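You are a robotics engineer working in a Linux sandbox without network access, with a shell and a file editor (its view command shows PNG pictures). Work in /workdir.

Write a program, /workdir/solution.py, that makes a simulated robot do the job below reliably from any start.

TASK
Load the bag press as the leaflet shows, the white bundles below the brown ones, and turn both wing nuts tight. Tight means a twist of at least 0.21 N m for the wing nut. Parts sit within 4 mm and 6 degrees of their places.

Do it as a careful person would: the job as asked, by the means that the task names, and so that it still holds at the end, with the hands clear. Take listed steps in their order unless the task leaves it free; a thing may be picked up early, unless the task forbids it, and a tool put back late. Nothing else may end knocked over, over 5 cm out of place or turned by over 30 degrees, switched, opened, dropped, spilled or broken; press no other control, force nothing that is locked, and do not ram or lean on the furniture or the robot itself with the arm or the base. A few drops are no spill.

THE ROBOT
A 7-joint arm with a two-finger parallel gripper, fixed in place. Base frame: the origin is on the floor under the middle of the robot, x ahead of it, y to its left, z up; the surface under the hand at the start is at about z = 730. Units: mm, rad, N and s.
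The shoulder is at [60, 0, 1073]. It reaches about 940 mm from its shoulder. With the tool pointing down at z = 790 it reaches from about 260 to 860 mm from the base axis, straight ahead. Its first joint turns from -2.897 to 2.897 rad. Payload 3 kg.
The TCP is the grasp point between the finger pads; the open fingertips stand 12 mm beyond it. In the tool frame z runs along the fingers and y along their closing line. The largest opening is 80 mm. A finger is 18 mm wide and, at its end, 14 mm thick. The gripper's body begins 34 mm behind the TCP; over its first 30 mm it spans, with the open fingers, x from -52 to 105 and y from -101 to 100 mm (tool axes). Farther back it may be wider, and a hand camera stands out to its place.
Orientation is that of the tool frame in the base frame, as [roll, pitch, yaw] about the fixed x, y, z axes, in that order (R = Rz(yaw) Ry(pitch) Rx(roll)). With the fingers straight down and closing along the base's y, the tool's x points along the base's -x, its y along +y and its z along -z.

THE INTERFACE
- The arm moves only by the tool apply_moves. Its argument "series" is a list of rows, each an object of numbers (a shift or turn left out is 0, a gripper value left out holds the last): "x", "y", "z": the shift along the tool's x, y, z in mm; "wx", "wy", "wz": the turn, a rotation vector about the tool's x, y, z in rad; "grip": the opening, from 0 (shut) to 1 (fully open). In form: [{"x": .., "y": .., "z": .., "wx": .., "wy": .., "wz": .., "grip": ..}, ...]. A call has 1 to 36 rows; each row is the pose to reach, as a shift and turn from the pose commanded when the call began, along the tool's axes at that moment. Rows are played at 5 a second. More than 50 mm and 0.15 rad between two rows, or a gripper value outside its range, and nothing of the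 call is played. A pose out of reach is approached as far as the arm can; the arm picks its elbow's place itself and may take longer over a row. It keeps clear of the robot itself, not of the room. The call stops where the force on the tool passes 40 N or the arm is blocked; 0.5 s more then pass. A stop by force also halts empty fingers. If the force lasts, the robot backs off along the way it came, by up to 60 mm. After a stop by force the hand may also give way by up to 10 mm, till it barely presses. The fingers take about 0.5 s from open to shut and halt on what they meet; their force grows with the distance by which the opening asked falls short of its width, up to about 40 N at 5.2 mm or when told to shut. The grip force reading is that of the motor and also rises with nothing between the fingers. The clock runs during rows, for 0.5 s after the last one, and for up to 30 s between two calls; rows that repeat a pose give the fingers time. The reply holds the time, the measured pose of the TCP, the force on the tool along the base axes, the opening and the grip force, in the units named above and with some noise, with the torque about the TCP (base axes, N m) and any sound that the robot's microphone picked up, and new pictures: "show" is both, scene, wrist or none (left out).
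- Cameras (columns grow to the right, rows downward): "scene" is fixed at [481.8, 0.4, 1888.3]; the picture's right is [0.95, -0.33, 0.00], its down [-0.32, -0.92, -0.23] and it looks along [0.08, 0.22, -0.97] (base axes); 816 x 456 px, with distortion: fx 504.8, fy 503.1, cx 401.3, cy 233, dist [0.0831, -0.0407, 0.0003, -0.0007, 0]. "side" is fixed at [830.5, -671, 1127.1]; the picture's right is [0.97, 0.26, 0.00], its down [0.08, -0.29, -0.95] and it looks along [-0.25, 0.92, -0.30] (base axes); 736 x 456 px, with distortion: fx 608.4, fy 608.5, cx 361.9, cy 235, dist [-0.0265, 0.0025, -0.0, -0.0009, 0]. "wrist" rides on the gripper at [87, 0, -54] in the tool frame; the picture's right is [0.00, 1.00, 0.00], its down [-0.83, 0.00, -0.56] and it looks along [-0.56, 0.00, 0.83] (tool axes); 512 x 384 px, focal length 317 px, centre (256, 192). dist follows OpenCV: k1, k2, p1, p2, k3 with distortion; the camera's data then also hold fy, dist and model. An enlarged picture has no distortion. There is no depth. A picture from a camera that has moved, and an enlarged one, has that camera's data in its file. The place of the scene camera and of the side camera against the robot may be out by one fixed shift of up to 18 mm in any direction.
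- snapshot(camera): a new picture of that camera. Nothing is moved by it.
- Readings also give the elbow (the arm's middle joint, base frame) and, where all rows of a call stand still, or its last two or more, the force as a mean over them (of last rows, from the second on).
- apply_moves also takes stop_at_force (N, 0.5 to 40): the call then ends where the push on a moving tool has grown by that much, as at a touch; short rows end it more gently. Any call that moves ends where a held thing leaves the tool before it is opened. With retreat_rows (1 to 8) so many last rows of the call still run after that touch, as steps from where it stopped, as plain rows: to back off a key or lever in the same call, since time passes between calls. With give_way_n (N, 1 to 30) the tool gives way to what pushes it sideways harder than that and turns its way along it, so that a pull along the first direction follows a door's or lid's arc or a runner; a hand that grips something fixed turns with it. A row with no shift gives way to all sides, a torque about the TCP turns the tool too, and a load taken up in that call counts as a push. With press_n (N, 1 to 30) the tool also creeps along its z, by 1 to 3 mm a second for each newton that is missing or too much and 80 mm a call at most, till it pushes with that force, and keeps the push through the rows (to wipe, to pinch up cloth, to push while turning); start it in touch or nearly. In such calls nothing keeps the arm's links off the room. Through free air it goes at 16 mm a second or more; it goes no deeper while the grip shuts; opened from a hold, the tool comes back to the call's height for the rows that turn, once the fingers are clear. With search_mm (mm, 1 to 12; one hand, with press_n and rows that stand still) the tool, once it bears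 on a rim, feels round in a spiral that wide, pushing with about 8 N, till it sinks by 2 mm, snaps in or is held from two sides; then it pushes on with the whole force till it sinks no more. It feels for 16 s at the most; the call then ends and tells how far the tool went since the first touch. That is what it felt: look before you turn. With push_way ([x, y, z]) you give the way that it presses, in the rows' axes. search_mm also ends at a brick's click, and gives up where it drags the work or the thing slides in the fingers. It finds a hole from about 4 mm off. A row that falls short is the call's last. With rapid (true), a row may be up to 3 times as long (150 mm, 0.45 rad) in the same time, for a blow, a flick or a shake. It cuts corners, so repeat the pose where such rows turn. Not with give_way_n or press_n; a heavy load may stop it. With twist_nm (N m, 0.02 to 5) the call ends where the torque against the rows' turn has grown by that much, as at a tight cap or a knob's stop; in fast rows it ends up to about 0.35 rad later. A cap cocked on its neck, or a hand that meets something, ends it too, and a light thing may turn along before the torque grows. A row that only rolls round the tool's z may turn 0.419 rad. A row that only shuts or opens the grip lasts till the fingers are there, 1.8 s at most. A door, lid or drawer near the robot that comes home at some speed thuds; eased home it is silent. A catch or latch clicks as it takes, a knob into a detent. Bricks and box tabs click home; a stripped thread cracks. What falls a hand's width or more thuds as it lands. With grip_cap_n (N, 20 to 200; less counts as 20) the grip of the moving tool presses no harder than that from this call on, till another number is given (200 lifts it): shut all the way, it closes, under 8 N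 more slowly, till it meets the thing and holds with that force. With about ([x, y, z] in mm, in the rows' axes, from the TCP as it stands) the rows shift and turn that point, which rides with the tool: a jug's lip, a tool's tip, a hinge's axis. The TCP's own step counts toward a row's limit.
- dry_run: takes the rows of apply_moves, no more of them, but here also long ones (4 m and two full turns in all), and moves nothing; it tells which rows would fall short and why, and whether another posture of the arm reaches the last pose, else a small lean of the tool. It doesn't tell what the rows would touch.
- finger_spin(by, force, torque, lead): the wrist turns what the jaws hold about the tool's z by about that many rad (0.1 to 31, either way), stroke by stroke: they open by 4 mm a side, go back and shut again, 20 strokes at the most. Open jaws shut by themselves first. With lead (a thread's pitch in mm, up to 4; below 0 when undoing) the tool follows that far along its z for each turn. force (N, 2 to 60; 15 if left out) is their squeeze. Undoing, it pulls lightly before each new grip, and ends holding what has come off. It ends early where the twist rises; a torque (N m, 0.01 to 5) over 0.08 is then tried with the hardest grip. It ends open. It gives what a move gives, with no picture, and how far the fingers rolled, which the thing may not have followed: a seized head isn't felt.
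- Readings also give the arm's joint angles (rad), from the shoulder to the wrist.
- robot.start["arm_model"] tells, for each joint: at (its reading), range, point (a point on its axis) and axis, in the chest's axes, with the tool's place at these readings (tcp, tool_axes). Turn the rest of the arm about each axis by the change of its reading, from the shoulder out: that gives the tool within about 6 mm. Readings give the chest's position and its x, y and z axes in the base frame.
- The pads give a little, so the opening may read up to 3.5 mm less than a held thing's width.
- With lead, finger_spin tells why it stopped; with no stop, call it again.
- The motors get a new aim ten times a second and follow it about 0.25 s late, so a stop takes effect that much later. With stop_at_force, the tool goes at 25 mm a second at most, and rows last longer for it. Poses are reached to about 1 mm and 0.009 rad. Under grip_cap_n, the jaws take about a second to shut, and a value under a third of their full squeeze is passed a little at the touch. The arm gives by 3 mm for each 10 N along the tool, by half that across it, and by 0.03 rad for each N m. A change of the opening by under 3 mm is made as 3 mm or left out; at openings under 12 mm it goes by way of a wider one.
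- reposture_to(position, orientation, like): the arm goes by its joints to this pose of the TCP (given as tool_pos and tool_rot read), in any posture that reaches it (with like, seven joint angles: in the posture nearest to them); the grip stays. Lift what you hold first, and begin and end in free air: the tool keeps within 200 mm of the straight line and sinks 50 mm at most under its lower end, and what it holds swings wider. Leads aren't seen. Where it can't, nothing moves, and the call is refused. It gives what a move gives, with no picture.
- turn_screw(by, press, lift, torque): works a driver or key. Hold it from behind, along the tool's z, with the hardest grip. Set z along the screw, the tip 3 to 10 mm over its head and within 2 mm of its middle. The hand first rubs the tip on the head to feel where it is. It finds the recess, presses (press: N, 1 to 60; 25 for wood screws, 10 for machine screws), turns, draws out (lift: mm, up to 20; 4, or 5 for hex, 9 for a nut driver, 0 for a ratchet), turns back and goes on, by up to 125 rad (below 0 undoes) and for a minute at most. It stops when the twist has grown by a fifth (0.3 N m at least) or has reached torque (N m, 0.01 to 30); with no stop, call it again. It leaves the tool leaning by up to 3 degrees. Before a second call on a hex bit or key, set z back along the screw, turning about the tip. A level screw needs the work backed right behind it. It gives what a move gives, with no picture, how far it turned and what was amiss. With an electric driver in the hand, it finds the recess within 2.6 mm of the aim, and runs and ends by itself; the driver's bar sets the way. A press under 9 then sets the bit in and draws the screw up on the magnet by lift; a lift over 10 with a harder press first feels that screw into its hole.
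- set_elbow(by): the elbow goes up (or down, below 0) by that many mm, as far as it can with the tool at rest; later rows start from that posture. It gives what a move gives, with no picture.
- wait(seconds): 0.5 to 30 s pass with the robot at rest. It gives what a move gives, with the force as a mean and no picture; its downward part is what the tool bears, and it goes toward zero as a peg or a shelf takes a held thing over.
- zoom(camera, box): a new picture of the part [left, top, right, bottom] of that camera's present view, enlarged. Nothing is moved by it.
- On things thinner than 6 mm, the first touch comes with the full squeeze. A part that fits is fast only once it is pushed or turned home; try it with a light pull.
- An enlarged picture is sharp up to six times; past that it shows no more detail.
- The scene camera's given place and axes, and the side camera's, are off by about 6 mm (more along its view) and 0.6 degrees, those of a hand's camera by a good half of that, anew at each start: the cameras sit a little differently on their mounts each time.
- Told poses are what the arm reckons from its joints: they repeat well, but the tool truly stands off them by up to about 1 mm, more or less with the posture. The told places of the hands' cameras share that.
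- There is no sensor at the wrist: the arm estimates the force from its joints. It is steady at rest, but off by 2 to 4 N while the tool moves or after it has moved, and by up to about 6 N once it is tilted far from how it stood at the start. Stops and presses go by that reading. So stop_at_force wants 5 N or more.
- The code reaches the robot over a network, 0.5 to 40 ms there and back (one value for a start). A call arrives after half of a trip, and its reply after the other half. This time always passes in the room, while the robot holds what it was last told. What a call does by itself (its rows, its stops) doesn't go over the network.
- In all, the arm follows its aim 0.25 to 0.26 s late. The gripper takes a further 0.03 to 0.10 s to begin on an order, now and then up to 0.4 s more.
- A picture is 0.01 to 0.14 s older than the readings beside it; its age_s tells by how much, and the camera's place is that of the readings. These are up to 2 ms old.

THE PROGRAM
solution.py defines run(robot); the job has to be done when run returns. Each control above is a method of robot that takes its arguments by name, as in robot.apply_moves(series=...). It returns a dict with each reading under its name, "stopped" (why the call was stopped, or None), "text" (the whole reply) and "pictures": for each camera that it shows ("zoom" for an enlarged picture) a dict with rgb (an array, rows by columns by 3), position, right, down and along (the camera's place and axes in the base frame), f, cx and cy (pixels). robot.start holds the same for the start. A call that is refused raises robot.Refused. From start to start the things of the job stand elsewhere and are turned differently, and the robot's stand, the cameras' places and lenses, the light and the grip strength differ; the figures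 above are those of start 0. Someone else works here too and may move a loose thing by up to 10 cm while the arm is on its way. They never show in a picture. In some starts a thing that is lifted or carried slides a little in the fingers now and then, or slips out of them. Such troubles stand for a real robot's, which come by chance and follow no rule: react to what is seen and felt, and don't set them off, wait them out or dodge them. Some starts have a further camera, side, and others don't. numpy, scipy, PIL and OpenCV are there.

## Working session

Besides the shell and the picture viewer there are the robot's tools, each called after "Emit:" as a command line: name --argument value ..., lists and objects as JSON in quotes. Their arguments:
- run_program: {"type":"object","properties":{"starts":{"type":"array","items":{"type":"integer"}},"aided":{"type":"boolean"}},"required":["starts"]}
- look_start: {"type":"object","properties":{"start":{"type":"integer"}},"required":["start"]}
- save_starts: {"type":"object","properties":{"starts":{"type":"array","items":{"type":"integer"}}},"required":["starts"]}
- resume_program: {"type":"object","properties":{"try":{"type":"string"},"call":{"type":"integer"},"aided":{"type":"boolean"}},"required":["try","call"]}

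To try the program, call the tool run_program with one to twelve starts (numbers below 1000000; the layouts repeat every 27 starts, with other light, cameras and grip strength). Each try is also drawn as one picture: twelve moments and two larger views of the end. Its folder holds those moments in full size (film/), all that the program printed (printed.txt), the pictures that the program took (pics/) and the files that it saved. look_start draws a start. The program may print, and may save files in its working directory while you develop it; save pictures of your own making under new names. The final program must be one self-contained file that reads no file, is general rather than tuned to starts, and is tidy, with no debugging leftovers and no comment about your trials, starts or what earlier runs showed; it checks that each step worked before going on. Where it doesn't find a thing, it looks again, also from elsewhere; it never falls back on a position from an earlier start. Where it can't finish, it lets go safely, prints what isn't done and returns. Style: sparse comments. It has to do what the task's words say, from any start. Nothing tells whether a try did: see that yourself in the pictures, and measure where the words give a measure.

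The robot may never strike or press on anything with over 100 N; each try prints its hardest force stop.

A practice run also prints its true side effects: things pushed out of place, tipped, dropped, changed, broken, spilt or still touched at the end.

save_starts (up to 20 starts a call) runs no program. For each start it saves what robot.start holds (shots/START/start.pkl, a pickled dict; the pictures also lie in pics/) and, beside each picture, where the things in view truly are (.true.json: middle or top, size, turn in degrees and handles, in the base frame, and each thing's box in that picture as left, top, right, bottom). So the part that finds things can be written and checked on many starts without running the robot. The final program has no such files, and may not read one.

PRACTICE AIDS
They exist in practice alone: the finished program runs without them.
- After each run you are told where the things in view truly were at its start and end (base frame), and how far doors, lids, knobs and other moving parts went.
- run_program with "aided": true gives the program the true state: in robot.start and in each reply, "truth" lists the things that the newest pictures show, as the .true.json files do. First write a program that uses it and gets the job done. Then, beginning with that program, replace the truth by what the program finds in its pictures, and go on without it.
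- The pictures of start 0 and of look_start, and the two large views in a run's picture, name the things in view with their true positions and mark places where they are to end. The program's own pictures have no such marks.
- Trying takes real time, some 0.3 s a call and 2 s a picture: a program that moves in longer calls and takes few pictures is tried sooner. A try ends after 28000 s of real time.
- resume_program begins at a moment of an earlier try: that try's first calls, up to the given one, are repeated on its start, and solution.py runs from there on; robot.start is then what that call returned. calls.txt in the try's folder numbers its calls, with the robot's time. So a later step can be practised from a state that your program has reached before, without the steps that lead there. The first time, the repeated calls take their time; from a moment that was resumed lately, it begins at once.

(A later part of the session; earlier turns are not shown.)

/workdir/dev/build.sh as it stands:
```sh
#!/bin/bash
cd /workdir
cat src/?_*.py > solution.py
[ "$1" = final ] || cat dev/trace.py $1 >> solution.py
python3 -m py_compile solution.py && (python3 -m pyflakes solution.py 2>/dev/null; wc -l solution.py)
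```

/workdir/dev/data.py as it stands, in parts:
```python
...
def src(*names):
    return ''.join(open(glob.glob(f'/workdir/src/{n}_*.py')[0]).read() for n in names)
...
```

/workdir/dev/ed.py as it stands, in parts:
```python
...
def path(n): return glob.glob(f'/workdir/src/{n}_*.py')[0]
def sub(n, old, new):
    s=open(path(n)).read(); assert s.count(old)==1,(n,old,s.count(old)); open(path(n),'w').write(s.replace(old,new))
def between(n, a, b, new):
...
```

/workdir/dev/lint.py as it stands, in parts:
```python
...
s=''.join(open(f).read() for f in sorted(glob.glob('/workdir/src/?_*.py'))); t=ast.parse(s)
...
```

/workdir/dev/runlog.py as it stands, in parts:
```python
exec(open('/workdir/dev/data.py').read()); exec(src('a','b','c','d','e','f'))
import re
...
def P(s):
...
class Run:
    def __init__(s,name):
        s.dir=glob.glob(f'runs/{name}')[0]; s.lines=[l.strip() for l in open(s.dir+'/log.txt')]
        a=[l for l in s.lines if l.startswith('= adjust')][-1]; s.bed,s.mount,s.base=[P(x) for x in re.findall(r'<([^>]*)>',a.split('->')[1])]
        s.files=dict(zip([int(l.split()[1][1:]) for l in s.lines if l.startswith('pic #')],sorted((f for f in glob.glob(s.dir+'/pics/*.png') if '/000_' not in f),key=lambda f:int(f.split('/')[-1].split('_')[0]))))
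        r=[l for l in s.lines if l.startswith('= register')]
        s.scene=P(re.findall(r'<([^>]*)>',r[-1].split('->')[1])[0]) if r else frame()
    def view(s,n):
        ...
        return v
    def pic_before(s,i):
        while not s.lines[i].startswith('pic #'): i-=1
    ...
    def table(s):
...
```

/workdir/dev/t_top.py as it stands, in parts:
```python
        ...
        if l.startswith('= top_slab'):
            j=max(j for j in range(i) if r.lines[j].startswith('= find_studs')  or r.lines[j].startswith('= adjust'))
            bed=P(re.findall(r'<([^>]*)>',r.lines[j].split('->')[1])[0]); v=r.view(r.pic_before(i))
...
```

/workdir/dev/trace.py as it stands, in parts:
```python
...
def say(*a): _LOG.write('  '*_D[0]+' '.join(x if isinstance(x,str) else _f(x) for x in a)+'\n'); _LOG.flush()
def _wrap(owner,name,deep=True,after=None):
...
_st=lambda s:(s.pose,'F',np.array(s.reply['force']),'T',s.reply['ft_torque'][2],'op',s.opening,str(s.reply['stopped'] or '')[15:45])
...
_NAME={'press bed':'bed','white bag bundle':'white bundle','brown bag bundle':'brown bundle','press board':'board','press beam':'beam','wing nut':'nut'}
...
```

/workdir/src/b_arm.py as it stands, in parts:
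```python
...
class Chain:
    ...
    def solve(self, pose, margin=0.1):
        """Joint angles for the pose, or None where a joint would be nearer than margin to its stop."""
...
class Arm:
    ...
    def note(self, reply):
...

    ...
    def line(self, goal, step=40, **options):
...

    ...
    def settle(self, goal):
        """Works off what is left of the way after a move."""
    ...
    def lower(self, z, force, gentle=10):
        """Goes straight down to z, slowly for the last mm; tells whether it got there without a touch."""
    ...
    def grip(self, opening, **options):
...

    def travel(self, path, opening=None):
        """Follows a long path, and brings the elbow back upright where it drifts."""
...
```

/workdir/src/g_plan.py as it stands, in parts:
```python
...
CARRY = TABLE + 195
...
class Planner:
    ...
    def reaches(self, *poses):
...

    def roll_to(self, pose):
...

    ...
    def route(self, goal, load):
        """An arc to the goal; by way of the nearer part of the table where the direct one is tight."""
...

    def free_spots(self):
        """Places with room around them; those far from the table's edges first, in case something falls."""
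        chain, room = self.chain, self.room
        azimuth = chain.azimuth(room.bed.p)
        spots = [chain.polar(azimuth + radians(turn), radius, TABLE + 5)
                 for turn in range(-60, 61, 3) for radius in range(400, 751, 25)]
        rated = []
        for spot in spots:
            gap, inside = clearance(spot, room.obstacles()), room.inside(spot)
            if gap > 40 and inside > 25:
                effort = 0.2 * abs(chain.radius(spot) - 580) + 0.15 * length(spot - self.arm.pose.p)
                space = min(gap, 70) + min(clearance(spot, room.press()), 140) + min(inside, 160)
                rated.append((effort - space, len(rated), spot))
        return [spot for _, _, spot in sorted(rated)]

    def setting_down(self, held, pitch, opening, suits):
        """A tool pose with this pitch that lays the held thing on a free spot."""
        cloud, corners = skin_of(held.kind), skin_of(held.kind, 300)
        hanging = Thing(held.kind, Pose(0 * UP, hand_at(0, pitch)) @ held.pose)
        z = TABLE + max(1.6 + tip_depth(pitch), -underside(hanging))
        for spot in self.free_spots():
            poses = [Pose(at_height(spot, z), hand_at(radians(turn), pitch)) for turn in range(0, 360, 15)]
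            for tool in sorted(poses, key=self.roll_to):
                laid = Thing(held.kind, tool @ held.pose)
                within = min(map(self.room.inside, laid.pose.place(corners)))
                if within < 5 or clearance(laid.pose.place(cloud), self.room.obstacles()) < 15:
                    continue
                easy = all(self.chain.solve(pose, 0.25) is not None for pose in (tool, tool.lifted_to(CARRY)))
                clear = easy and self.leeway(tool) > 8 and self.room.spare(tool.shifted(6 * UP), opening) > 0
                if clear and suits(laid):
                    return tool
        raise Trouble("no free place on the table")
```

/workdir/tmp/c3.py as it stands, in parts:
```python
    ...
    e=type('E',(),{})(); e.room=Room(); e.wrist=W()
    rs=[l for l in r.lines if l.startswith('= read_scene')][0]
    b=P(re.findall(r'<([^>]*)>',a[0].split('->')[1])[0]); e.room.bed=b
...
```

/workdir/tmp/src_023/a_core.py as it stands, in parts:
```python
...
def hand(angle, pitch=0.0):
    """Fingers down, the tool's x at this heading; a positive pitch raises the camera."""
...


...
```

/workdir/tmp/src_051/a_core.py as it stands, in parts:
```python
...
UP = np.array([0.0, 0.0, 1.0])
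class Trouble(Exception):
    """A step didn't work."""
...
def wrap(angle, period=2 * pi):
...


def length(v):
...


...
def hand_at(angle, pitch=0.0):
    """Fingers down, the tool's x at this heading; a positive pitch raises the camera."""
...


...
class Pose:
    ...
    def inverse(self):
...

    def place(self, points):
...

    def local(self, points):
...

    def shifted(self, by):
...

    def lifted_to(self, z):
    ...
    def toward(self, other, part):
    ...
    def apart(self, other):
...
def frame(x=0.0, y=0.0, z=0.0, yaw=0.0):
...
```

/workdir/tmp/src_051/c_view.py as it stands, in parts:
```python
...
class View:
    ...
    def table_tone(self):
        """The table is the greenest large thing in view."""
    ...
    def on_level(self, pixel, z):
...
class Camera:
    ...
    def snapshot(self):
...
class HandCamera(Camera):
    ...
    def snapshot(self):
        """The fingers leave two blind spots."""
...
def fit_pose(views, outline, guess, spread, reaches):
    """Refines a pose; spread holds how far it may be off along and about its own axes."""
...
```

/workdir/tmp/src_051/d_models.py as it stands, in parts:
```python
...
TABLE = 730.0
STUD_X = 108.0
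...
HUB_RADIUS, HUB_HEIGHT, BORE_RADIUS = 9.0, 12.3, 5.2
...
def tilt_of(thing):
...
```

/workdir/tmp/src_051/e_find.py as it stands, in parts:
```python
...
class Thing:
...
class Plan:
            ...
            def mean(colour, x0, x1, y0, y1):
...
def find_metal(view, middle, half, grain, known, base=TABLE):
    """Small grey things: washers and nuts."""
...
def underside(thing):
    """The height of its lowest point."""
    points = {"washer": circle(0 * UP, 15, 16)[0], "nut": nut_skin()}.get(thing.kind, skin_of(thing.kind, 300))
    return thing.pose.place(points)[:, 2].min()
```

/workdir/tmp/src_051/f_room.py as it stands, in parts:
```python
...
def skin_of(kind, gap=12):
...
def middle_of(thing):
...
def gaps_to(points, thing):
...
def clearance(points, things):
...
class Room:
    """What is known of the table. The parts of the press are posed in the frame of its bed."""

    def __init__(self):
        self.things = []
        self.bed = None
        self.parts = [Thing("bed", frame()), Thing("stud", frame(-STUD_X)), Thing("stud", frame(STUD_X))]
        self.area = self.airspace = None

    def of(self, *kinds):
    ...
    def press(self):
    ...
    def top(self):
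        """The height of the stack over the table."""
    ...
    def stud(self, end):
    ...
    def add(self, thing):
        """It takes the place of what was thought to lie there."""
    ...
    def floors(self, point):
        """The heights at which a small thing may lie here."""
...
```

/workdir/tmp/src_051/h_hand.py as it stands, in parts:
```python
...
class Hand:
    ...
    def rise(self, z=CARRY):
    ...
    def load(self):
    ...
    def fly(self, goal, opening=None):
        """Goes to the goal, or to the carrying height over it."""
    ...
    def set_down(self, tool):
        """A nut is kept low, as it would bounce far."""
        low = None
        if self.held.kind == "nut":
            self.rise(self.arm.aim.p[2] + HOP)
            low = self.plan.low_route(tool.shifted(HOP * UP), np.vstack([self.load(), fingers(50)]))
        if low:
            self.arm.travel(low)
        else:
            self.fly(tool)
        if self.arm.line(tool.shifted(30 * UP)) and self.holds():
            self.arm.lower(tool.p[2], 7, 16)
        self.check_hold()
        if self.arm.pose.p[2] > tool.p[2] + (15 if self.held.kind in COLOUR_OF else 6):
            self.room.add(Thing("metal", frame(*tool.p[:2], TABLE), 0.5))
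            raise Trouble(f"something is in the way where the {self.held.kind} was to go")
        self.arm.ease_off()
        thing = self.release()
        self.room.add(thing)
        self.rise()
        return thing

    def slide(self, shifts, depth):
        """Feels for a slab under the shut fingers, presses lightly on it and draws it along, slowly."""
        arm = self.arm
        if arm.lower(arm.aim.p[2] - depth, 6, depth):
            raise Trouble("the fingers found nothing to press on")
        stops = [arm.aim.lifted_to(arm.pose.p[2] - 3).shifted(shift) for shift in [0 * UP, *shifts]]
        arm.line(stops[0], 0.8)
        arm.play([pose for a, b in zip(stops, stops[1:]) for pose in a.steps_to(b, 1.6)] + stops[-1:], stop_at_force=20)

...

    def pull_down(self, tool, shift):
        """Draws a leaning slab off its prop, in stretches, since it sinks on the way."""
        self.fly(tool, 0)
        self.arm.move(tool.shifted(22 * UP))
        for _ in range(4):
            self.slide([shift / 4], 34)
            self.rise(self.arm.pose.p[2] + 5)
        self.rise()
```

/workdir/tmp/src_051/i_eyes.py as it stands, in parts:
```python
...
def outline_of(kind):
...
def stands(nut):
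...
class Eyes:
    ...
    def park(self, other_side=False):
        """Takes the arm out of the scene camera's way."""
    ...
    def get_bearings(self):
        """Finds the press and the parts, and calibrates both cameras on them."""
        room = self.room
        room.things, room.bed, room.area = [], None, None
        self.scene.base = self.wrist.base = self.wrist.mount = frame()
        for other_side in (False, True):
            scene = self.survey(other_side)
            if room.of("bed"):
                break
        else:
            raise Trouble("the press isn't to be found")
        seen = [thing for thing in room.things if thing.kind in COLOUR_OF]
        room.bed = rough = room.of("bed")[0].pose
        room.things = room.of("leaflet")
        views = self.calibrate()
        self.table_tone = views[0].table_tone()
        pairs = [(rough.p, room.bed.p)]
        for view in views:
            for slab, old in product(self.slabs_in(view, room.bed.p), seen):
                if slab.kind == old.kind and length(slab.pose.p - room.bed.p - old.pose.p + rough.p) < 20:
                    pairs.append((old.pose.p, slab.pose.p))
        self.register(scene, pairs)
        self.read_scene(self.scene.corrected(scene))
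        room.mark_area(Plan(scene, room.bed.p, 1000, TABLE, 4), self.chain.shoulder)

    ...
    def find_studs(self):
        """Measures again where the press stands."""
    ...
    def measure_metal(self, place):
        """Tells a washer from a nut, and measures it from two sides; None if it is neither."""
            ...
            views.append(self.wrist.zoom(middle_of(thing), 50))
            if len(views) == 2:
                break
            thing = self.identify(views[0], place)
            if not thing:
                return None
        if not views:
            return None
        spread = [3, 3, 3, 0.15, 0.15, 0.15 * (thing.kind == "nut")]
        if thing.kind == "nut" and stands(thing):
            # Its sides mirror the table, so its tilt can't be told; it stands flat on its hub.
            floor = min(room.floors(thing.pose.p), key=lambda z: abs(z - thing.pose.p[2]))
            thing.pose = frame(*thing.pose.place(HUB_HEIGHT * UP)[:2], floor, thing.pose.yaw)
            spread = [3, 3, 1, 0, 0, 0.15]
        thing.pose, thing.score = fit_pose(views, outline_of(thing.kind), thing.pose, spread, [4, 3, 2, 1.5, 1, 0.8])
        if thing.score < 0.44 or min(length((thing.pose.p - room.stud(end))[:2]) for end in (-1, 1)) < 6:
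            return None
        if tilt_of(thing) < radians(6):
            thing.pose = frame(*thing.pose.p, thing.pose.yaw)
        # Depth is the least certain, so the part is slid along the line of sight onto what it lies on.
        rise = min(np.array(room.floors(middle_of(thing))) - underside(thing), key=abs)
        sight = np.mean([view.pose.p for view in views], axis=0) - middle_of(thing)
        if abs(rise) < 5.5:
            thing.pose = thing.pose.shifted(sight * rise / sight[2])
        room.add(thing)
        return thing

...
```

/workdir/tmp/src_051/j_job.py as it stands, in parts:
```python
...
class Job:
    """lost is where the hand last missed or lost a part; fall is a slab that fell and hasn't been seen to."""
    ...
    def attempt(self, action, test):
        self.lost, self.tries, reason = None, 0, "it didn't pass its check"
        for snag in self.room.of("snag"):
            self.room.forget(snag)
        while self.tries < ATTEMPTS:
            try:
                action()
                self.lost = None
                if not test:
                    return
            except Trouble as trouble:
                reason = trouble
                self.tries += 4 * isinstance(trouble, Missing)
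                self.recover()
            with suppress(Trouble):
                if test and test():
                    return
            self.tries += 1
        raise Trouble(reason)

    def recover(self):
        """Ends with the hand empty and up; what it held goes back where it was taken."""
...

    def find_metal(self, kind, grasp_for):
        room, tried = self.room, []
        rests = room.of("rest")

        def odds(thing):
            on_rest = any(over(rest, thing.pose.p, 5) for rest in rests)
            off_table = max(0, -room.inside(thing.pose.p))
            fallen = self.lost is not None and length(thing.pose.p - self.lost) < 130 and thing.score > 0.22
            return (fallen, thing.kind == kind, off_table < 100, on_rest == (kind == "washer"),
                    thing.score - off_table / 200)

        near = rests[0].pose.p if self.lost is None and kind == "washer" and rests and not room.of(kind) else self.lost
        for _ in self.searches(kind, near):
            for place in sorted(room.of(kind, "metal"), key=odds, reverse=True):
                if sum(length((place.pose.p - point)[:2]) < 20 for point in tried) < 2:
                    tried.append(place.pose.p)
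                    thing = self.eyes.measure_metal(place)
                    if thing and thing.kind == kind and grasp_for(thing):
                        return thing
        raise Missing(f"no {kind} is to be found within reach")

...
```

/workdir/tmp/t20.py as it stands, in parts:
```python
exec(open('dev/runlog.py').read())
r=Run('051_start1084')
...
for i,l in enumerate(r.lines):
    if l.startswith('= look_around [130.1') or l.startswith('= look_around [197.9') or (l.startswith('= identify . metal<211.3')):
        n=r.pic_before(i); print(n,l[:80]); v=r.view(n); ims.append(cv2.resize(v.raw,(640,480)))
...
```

View /workdir/tmp/m1.png

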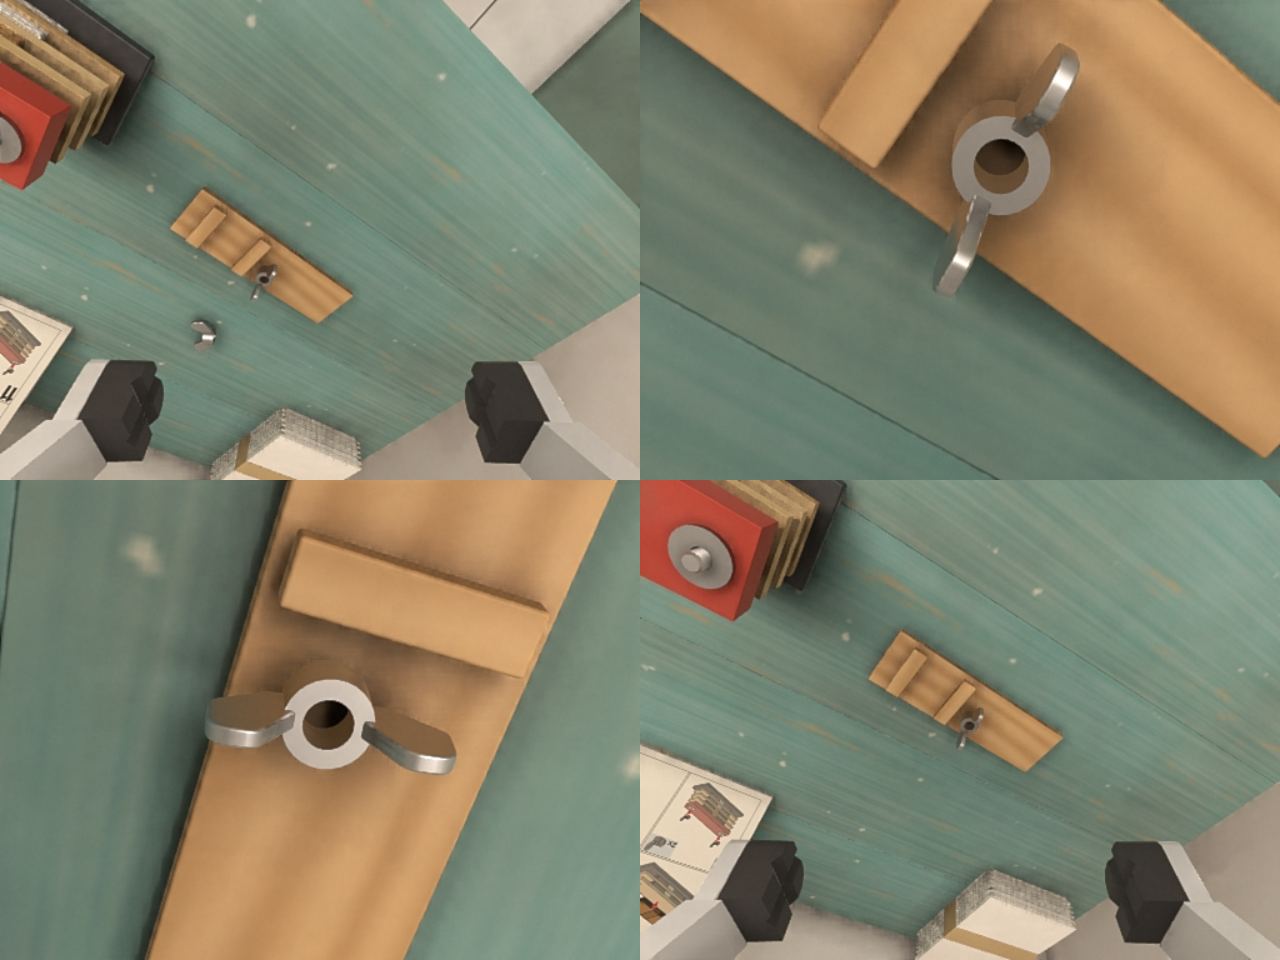

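```bash
cd /workdir && cat dev/ed.py dev/data.py && cat > tmp/t21.py <<'E'
exec(open('dev/runlog.py').read().replace("src('a','b','c','d','e','f')","src('a','b','c','d','e','f').replace('value < 0.17','value < 0.06')"))
import sys
for name in sys.argv[1:]:
    r=Run(name); known=[]; bed=None
    for i,l in enumerate(r.lines):
        if l.startswith('= read_scene'):
            known=[Thing(k,P(p)) for k,p in re.findall(r'(leaflet|rest)<([^>]*)>',l)]
        if l.startswith('= find_studs'): bed=P(re.findall(r'<([^>]*)>',l)[-1])
        if l.startswith('= look_around') and bed:
            pt=np.array(eval(re.findall(r'\[.*?\]',l)[0])); n=r.pic_before(i); v=r.view(n)
            m=find_metal(v,pt,300,1.25,known+[Thing('bed',bed)])
            print(name,n,pt[:2].round(),' '.join('(%.0f,%.0f)%.2f'%(*t.pose.p[:2],t.score) for t in m if t.score<0.3))
E
python3 tmp/t21.py 051_start1084 | head -32;  python3 tmp/t21.py 051_start1095 | head -16
```

```text
import glob
def path(n): return glob.glob(f'/workdir/src/{n}_*.py')[0]
def sub(n, old, new):
    s=open(path(n)).read(); assert s.count(old)==1,(n,old,s.count(old)); open(path(n),'w').write(s.replace(old,new))
def between(n, a, b, new):
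    s=open(path(n)).read(); assert s.count(a)==1,(n,a,s.count(a)); i=s.index(a); j=s.index(b,i) if b else len(s); open(path(n),'w').write(s[:i]+new+s[j:])
import pickle,glob,json,os,sys
import numpy as np
os.chdir('/workdir')
def src(*names):
    return ''.join(open(glob.glob(f'/workdir/src/{n}_*.py')[0]).read() for n in names)
def logs():
    out={}
    for f in sorted(glob.glob('runs/02[01]_start*/log.pkl')):
        out[int(f.split('start')[1].split('/')[0])]=pickle.load(open(f,'rb'))
    return out
def shot(k):
    s=pickle.load(open(f'shots/{k}/start.pkl','rb')); T={}
    for c in ('scene','side','wrist'):
        f=f'shots/{k}/pics/000_{c}.true.json'
        if os.path.exists(f):
            for t in json.load(open(f))['things']: T[(t['name'],tuple(t['centre']))]=t
    return s,list(T.values())
051_start1084 301 [195. 647.] (308,770)0.18 (353,485)0.17 (375,540)0.15 (293,710)0.14 (455,843)0.08 (217,603)0.06 (242,625)0.06
051_start1084 333 [196. 646.] (308,770)0.19 (353,485)0.17 (375,540)0.15 (293,710)0.14
051_start1084 444 [130. 569.] (210,673)0.18 (308,769)0.17 (291,709)0.15
051_start1084 549 [459. -27.] (569,-146)0.24 (487,-94)0.22 (545,-122)0.17 (724,-221)0.13 (480,-56)0.09 (484,-127)0.06
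051_start1084 567 [679. -42.] (754,-197)0.06
051_start1084 570 [428. 157.] (585,426)0.21 (555,448)0.20 (553,383)0.19 (524,402)0.16 (525,435)0.11 (584,393)0.09
051_start1084 572 [630. 244.] (474,414)0.16 (424,385)0.11 (455,354)0.10
051_start1084 575 [316. 307.] 
051_start1084 577 [457. 476.] 
051_start1084 580 [149. 390.] (40,389)0.25 (-7,411)0.07
051_start1084 585 [198. 604.] (394,434)0.15 (349,479)0.15 (409,464)0.10 (379,494)0.10 (213,681)0.08 (359,434)0.07
051_start1084 587 [-38. 388.] (-40,445)0.26 (207,670)0.17 (-75,413)0.15
051_start1084 596 [-92. 601.] (-69,505)0.10
051_start1084 596 [371. 372.] 
051_start1084 596 [371. 372.] 
051_start1084 596 [371. 372.] 
051_start1084 610 [-28. 328.] (-49,461)0.23 (-82,432)0.16
051_start1084 623 [459. -27.] (570,-146)0.25 (487,-95)0.21 (545,-122)0.17 (724,-221)0.14 (480,-56)0.10 (484,-127)0.07 (522,-145)0.06
051_start1084 643 [679. -42.] (755,-197)0.07
051_start1084 646 [428. 157.] 
051_start1084 648 [630. 243.] (474,415)0.15 (424,386)0.11 (454,355)0.10
051_start1084 651 [316. 307.] 
051_start1084 653 [458. 476.] 
051_start1084 656 [149. 390.] (207,670)0.16 (-7,411)0.07
051_start1084 666 [198. 604.] (394,436)0.15 (349,481)0.15 (211,676)0.12 (409,466)0.09 (379,496)0.09 (359,436)0.08
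051_start1084 669 [-38. 388.] (-40,445)0.27 (205,667)0.26 (-74,413)0.16
051_start1084 673 [-91. 601.] 
051_start1084 673 [371. 372.] 
051_start1084 673 [371. 372.] 
051_start1084 673 [371. 372.] 
051_start1084 686 [-28. 328.] (-49,461)0.23 (-83,433)0.18
051_start1084 699 [459. -27.] (569,-146)0.24 (487,-95)0.22 (545,-122)0.17 (724,-221)0.14 (480,-56)0.09 (484,-127)0.07 (522,-145)0.06
051_start1095 190 [144. 539.] (155,662)0.25 (75,692)0.18 (131,712)0.16 (170,602)0.13 (68,725)0.06
051_start1095 241 [747.  32.] 
051_start1095 358 [350. 676.] (171,609)0.19 (163,668)0.16 (556,886)0.09
051_start1095 449 [374. 475.] 
051_start1095 509 [460.  22.] (494,-88)0.17 (550,-123)0.10
051_start1095 530 [679.  34.] (575,-72)0.13
051_start1095 533 [406. 201.] 
051_start1095 535 [596. 311.] 
051_start1095 535 [277. 336.] 
051_start1095 538 [397. 521.] 
051_start1095 541 [101. 398.] (155,662)0.25 (169,602)0.16 (-13,404)0.10
051_start1095 546 [124. 617.] (155,664)0.23 (75,694)0.18 (131,714)0.16 (170,604)0.12 (67,727)0.06
051_start1095 549 [-163.  578.] (-132,542)0.27 (-90,515)0.18
051_start1095 557 [309. 385.] 
051_start1095 557 [309. 385.] 
051_start1095 557 [309. 385.] 
```

```bash
cd /workdir && cat > tmp/e1.py <<'E'
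exec(open('dev/ed.py').read())
between('e','    found = []\n    while True:','\n\ndef fit_slab', '''    found = []
    peaks = (rated == cv2.dilate(rated, np.ones((2 * round(12 / grain) + 1,) * 2))) & (rated > 0.08) & (rated < 0.75)
    for point, value in zip(plan.points[peaks], rated[peaks]):
        if all(length((point - other.pose.p)[:2]) > 24 for other in found):
            found.append(Thing("metal", frame(*point[:2], base), float(value)))
    return found
''')
E
cp -r src tmp/src_051b; python3 tmp/e1.py; cat > tmp/t21.py <<'E'
exec(open('dev/runlog.py').read())
import sys
for name in sys.argv[1:]:
    r=Run(name); known=[]; bed=None; n_l=0; out=[]
    for i,l in enumerate(r.lines):
        if l.startswith('= read_scene'):
            known=[Thing(k,P(p)) for k,p in re.findall(r'(leaflet|rest|bed|board|beam|white bundle|brown bundle)<([^>]*)>',l)]
            old=re.findall(r'metal<([\d.-]+) ([\d.-]+)[^>]*>([\d.]+)',l)
            if bed is None and any(t.kind=='bed' for t in known):
                v=r.view(r.pic_before(i)); v.pose=v.told; mid=v.on_level(v.middle,TABLE)
                m=find_metal(v,mid,900,2,known)
                print(name,'old',' '.join('%s'%s for x,y,s in old),'| new',' '.join('%.2f'%t.score for t in sorted(m,key=lambda t:-t.score) if 260<length(t.pose.p[:2]-[60,0])<960))
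        if l.startswith('= find_studs'): bed=P(re.findall(r'<([^>]*)>',l)[-1])
E
python3 tmp/t21.py $(cd runs; ls -d 051_* 050_*)
```

```text
050_start1080 old 0.49 0.47 0.37 0.33 0.19 | new 0.49 0.47 0.37 0.33 0.16 0.09 0.08 0.08
050_start1081 old 0.53 0.52 0.21 0.20 0.19 | new 0.53 0.52 0.21 0.20 0.15 0.09
050_start1086 old 0.50 0.49 0.35 0.34 | new 0.50 0.49 0.35 0.34 0.13 0.10
050_start1089 old 0.54 0.48 0.39 0.39 0.18 | new 0.54 0.48 0.39 0.39
050_start1091 old 0.49 0.47 0.37 0.36 0.18 | new 0.49 0.47 0.37 0.36
050_start1092 old 0.49 0.48 0.39 0.36 0.18 | new 0.49 0.48 0.39 0.36 0.08
050_start1094 old 0.47 0.36 0.31 0.29 0.28 0.25 | new 0.47 0.36 0.31 0.29 0.28 0.25 0.11 0.10 0.09 0.08 0.08
050_start1096 old 0.49 0.47 0.37 0.36 0.17 | new 0.49 0.47 0.37 0.36 0.08
050_start1097 old 0.45 0.44 0.37 0.35 | new 0.45 0.44 0.37 0.35 0.15 0.14 0.12
050_start1098 old 0.44 0.42 0.27 0.27 | new 0.44 0.42 0.27 0.27 0.12
050_start1105 old 0.48 0.45 0.34 0.34 | new 0.48 0.45 0.34 0.34 0.11 0.10 0.10
050_start1106 old 0.53 0.53 0.53 0.46 0.20 | new 0.53 0.53 0.53 0.46 0.14
051_start1082 old 0.46 0.40 0.28 0.19 | new 0.46 0.40 0.28 0.19 0.11 0.08
051_start1083 old 0.48 0.47 0.32 0.25 | new 0.48 0.47 0.32 0.25 0.16 0.10
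051_start1084 old 0.51 0.49 0.33 0.32 0.17 | new 0.51 0.49 0.33 0.32 0.13
051_start1085 old 0.52 0.49 0.46 0.45 | new 0.52 0.49 0.46 0.45
051_start1087 old 0.51 0.48 0.35 0.33 0.29 0.19 0.19 0.18 0.18 | new 0.51 0.48 0.35 0.33 0.29 0.19 0.18 0.18 0.17 0.16 0.14 0.11
051_start1088 old 0.52 0.47 0.32 0.29 | new 0.52 0.47 0.32 0.29 0.11 0.11 0.10
051_start1090 old 0.46 0.45 0.33 0.31 0.22 | new 0.46 0.45 0.33 0.31
051_start1093 old 0.48 0.47 0.36 0.36 0.18 | new 0.48 0.47 0.36 0.36
051_start1095 old 0.51 0.49 0.38 0.37 0.22 | new 0.51 0.49 0.38 0.37
051_start1099 old 0.50 0.48 0.29 0.17 | new 0.50 0.48 0.29 0.17 0.10
051_start1100 old 0.50 0.49 0.48 0.43 0.19 0.17 | new 0.50 0.49 0.48 0.43 0.19
051_start1107 old 0.51 0.47 0.35 0.34 0.19 0.17 | new 0.51 0.47 0.35 0.34 0.11
```

```bash
cd /workdir && cat > tmp/e2.py <<'E'
exec(open('dev/ed.py').read())
sub('e','''    return thing.pose.place(points)[:, 2].min()
''','''    return thing.pose.place(points)[:, 2].min()


def slid_onto(thing, floor, eye):
    """Depth is the least certain, so a part is slid along the line of sight onto what it lies on."""
    sight = eye - middle_of(thing)
    return thing.pose.shifted(sight * (floor - underside(thing)) / sight[2])
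''')
between('i','''        spread = [3, 3, 3, 0.15, 0.15, 0.15 * (thing.kind == "nut")]''','''        room.add(thing)
        return thing

    def confirm''','''        spread = [3, 3, 3, 0.15, 0.15, 0.15 * (thing.kind == "nut")]
        guesses = [thing.pose]
        if thing.kind == "nut" and stands(thing):
            # Its sides mirror the table, so its tilt can't be told; it stands flat on its hub.
            thing.pose = frame(*thing.pose.place(HUB_HEIGHT * UP) - HUB_HEIGHT * UP, thing.pose.yaw)
            spread, guesses = [3, 3, 1, 0, 0, 0.15], []
        guesses += [slid_onto(thing, floor, views[0].pose.p) for floor in room.floors(middle_of(thing))]
        fits = [fit_pose(views, outline_of(thing.kind), guess, spread, [4, 3, 2, 1.5, 1, 0.8]) for guess in guesses]
        thing.pose, thing.score = max(fits, key=lambda pair: pair[1])
        if thing.score < 0.44 or min(length((thing.pose.p - room.stud(end))[:2]) for end in (-1, 1)) < 6:
            return None
        if tilt_of(thing) < radians(6):
            thing.pose = frame(*thing.pose.p, thing.pose.yaw)
        floor = min(room.floors(middle_of(thing)), key=lambda z: abs(z - underside(thing)))
        if abs(floor - underside(thing)) < 5.5:
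            thing.pose = slid_onto(thing, floor, np.mean([view.pose.p for view in views], axis=0))
''')
sub('h','''        arm.line(stops[0], 0.8)
''','''        arm.line(stops[0], 0.8, stop_at_force=20)
''')
sub('g','''-underside(hanging))''','''-underside(hanging) - 1.2)''')
sub('g','''    def free_spots(self):''','''    def press_shift(self, thing):
        """Tool poses from and to which an end of the beam is drawn, to take the press a little away from the thing."""
        room, options = self.room, []
        outline, others = skin_of("bed"), room.things
        for end, side, turn in product((-1, 1), (-1, 1), (0, pi)):
            pivot, hold = frame(-end * STUD_X), Pose(np.array([end * STUD_X, 0, room.top() + 4]), hand_at(turn))
            for move in (frame(21 * side), pivot @ frame(yaw=0.1 * side) @ pivot.inverse()):
                bed = room.bed @ move
                in_place = length(bed.p - room.home.p) < 44 and abs(wrap(bed.yaw - room.home.yaw, pi)) < radians(20)
                free = clearance(bed.place(outline), others) > min(5, clearance(room.bed.place(outline), others))
                gain = gaps_to(middle_of(thing), Thing("bed", bed)) - gaps_to(middle_of(thing), Thing("bed", room.bed))
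                if in_place and free and gain > 4 and self.chain.solve(bed @ hold, 0.25) is not None:
                    options.append((self.roll_to(bed @ hold) - gain, len(options), room.bed @ hold, bed @ hold))
        return min(options)[2:] if options else None

    def free_spots(self):''')
sub('f','''        self.bed = None
''','''        self.bed = self.home = None
''')
sub('f','''The parts of the press are posed in the frame of its bed."""''','''The parts of the press are posed in the frame of its bed; home is where that stood."""''')
sub('i','''        self.table_tone = views[0].table_tone()
''','''        self.table_tone, room.home = views[0].table_tone(), room.bed
''')
sub('h','''    def pull_down(self, tool, shift):''','''    def shift_press(self, tool, goal):
        arm = self.arm
        self.fly(tool, 70)
        arm.settle(tool.shifted(32 * UP))
        if arm.lower(tool.p[2], 8) and 52 < arm.grip(0, grip_cap_n=200) < 59:
            arm.line(goal, 2, stop_at_force=35)
            self.room.bed = arm.pose @ tool.inverse() @ self.room.bed
            self.room.bed = frame(*self.room.bed.p[:2], self.room.home.p[2], self.room.bed.yaw)
        arm.grip(70)
        self.rise()

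    def pull_down(self, tool, shift):''')
sub('j','''                    thing = self.eyes.measure_metal(place)
                    if thing and thing.kind == kind and grasp_for(thing):
                        return thing
''','''                    thing = self.eyes.measure_metal(place)
                    if thing and thing.kind == kind and self.make_room(thing, grasp_for):
                        return thing
''')
sub('j','''    def find_metal(self, kind, grasp_for):''','''    def make_room(self, thing, grasp_for):
        """Draws the press aside where the thing lies too close to it; tells whether it can be gripped."""
        for _ in range(4):
            if grasp_for(thing):
                return True
            beside = underside(thing) < TABLE + 11 and clearance(middle_of(thing), self.room.press()) < 90
            shift = beside and self.plan.press_shift(thing)
            if not shift:
                return False
            self.hand.shift_press(*shift)
            self.eyes.find_studs()
        return bool(grasp_for(thing))

    def find_metal(self, kind, grasp_for):''')
sub('j','''                self.tries += 4 * isinstance(trouble, Missing)
                self.recover()
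''','''                if isinstance(trouble, Missing):
                    self.tries += 4
                else:
                    self.recover()
''')
E
python3 tmp/e2.py; cat > dev/dropm.py <<'E'


# ======== dev: lets go of washers and nuts on the way, to practise the recovery
import random as _rnd
_ho=Job.hold_over; _dropped={}
def _truth(s,kind):
    T=[t for t in s.arm.robot.snapshot(camera='scene').get('truth',[]) if _NAME.get(t['name'],t['name'])==kind]
    return ' '.join('[%.0f %.0f %.0f tilt %s]'%(*s.room.bed.local(t['centre']),t['tilt']) for t in T)
def _ho2(s,targets,gap):
    held=s.hand.held; n=(held.kind,len(s.room.parts),int(np.sign(s.room.bed.local(targets[0].p)[0])))
    if held.kind in DROPS and _dropped.get(n,0)<DROPS[held.kind]:
        _dropped[n]=_dropped.get(n,0)+1
        t=min((t for t in targets if s.plan.reaches(t@held.pose.inverse())),key=lambda t:s.plan.roll_to(t@held.pose.inverse()))
        s.hand.rise(); path=s.plan.route((t@held.pose.inverse()).lifted_to(CARRY),s.hand.load())
        if len(path)>14: s.arm.travel(path[:-10]); path=path[-10:]
        far=[i for i,p in enumerate(path) if length((p.p-path[-1].p)[:2])<170]
        k=max(0,_rnd.choice(far)-1)
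        rows=s.arm.rows(path+path[-1:]*2); rows[k]['grip']=min(1,(s.arm.opening+25)/80)
        s.arm.note(s.arm.robot.apply_moves(series=rows)); s.arm.aim=s.arm.pose
        s.arm.grip(75); here=s.arm.pose; h=s.hand.held; s.hand.held=None
        s.eyes.park(); say('DROP',held.kind,k,len(path),s.room.bed.local(path[k].p),'->',_truth(s,held.kind))
        s.hand.fly(here); s.hand.held=h
        raise Trouble('dropped on purpose')
    return _ho(s,targets,gap)
Job.hold_over=_ho2
_steps=Job.steps
def _steps2(s):
    _rnd.seed(int(s.arm.pose.p.sum()*10)+SEED)
    return list(_steps(s))[:LAST]
Job.steps=_steps2
_wrap(Hand,'shift_press'); _wrap(Arm,'line',False,lambda s:_st(s)) if 0 else None
_ln=Arm.line
def _ln2(s,*a,**k):
    r=_ln(s,*a,**k)
    if k.get('stop_at_force')==35: say('= shift',a[0],r,*_st(s))
    return r
Arm.line=_ln2
ATTEMPTS=18
DROPS,LAST,SEED={'washer':3,'nut':2},13,0
E
dev/build.sh dev/dropm.py; python3 dev/lint.py
```

```text
2472 solution.py
long/trail 941 121     """What is known of the table. The parts of the press are posed in the frame of its bed; home is where that stood."""
unused {'_', 'run', '__matmul__'}
undefined set()
blank runs []
```

```bash
cd /workdir && cat > tmp/e3.py <<'E'
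exec(open('dev/ed.py').read())
sub('j','''                if isinstance(trouble, Missing):
                    self.tries += 4
                else:
                    self.recover()
''','''                self.tries += 4 * isinstance(trouble, Missing)
                if self.lost is None or not isinstance(trouble, Missing):
                    self.recover()
''')
sub('f','''"""What is known of the table. The parts of the press are posed in the frame of its bed; home is where that stood."""''','''"""What is known of the table. The parts of the press are posed in the frame of its bed, which stood at home."""''')
between('g','    def press_shift(self','    def free_spots','''    def press_shift(self, thing):
        """A hold on an end of the beam, and a pose for the bed that is a little farther from a thing beside it."""
        room, outline, options = self.room, skin_of("bed"), []
        gap = gaps_to(middle_of(thing), Thing("bed", room.bed))
        tight = min(5, clearance(room.bed.place(outline), room.things))
        for end, side, turn in product((-1, 1), (-1, 1), (0, pi)):
            pivot, hold = frame(-end * STUD_X), Pose(np.array([end * STUD_X, 0, room.top() + 4]), hand_at(turn))
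            for bed in (room.bed @ frame(21 * side), room.bed @ pivot @ frame(yaw=0.1 * side) @ pivot.inverse()):
                off, askew = bed.apart(room.home)
                gain = gaps_to(middle_of(thing), Thing("bed", bed)) - gap
                free = off < 44 and askew < radians(20) and clearance(bed.place(outline), room.things) > tight
                if 3 < gap < 90 and gain > 4 and free and self.chain.solve(bed @ hold, 0.25) is not None:
                    options.append((self.roll_to(bed @ hold) - gain, len(options), hold, bed))
        return min(options)[2:] if options else None

''')
between('h','    def shift_press(self','    def pull_down','''    def shift_press(self, hold, bed):
        arm, tool = self.arm, self.room.bed @ hold
        self.fly(tool, 70)
        arm.settle(tool.shifted(32 * UP))
        if arm.lower(tool.p[2], 8) and 52 < arm.grip(0, grip_cap_n=200) < 59:
            arm.line(bed @ hold, 2, stop_at_force=35)
            self.room.bed = self.room.bed.toward(bed, length(arm.pose.p - tool.p) / length((bed @ hold).p - tool.p))
        arm.grip(70)
        self.rise()

''')
between('j','    def make_room(self','    def find_metal','''    def make_room(self, thing, grasp_for):
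        """Draws the press aside where the thing lies too close to it; tells whether it can be gripped."""
        for _ in range(4):
            shift = not grasp_for(thing) and self.plan.press_shift(thing)
            if not shift:
                break
            self.hand.shift_press(*shift)
            self.eyes.find_studs()
        return bool(grasp_for(thing))

''')
E
python3 tmp/e3.py; dev/build.sh dev/dropm.py; python3 dev/lint.py; grep -n 'def press_shift' -A3 src/g_plan.py | head
```

```text
2467 solution.py
unused {'run', '_', '__matmul__'}
undefined set()
blank runs []
276:    def press_shift(self, thing):
277-        """A hold on an end of the beam, and a pose for the bed that is a little farther from a thing beside it."""
278-        room, outline, options = self.room, skin_of("bed"), []
279-        gap = gaps_to(middle_of(thing), Thing("bed", room.bed))
```

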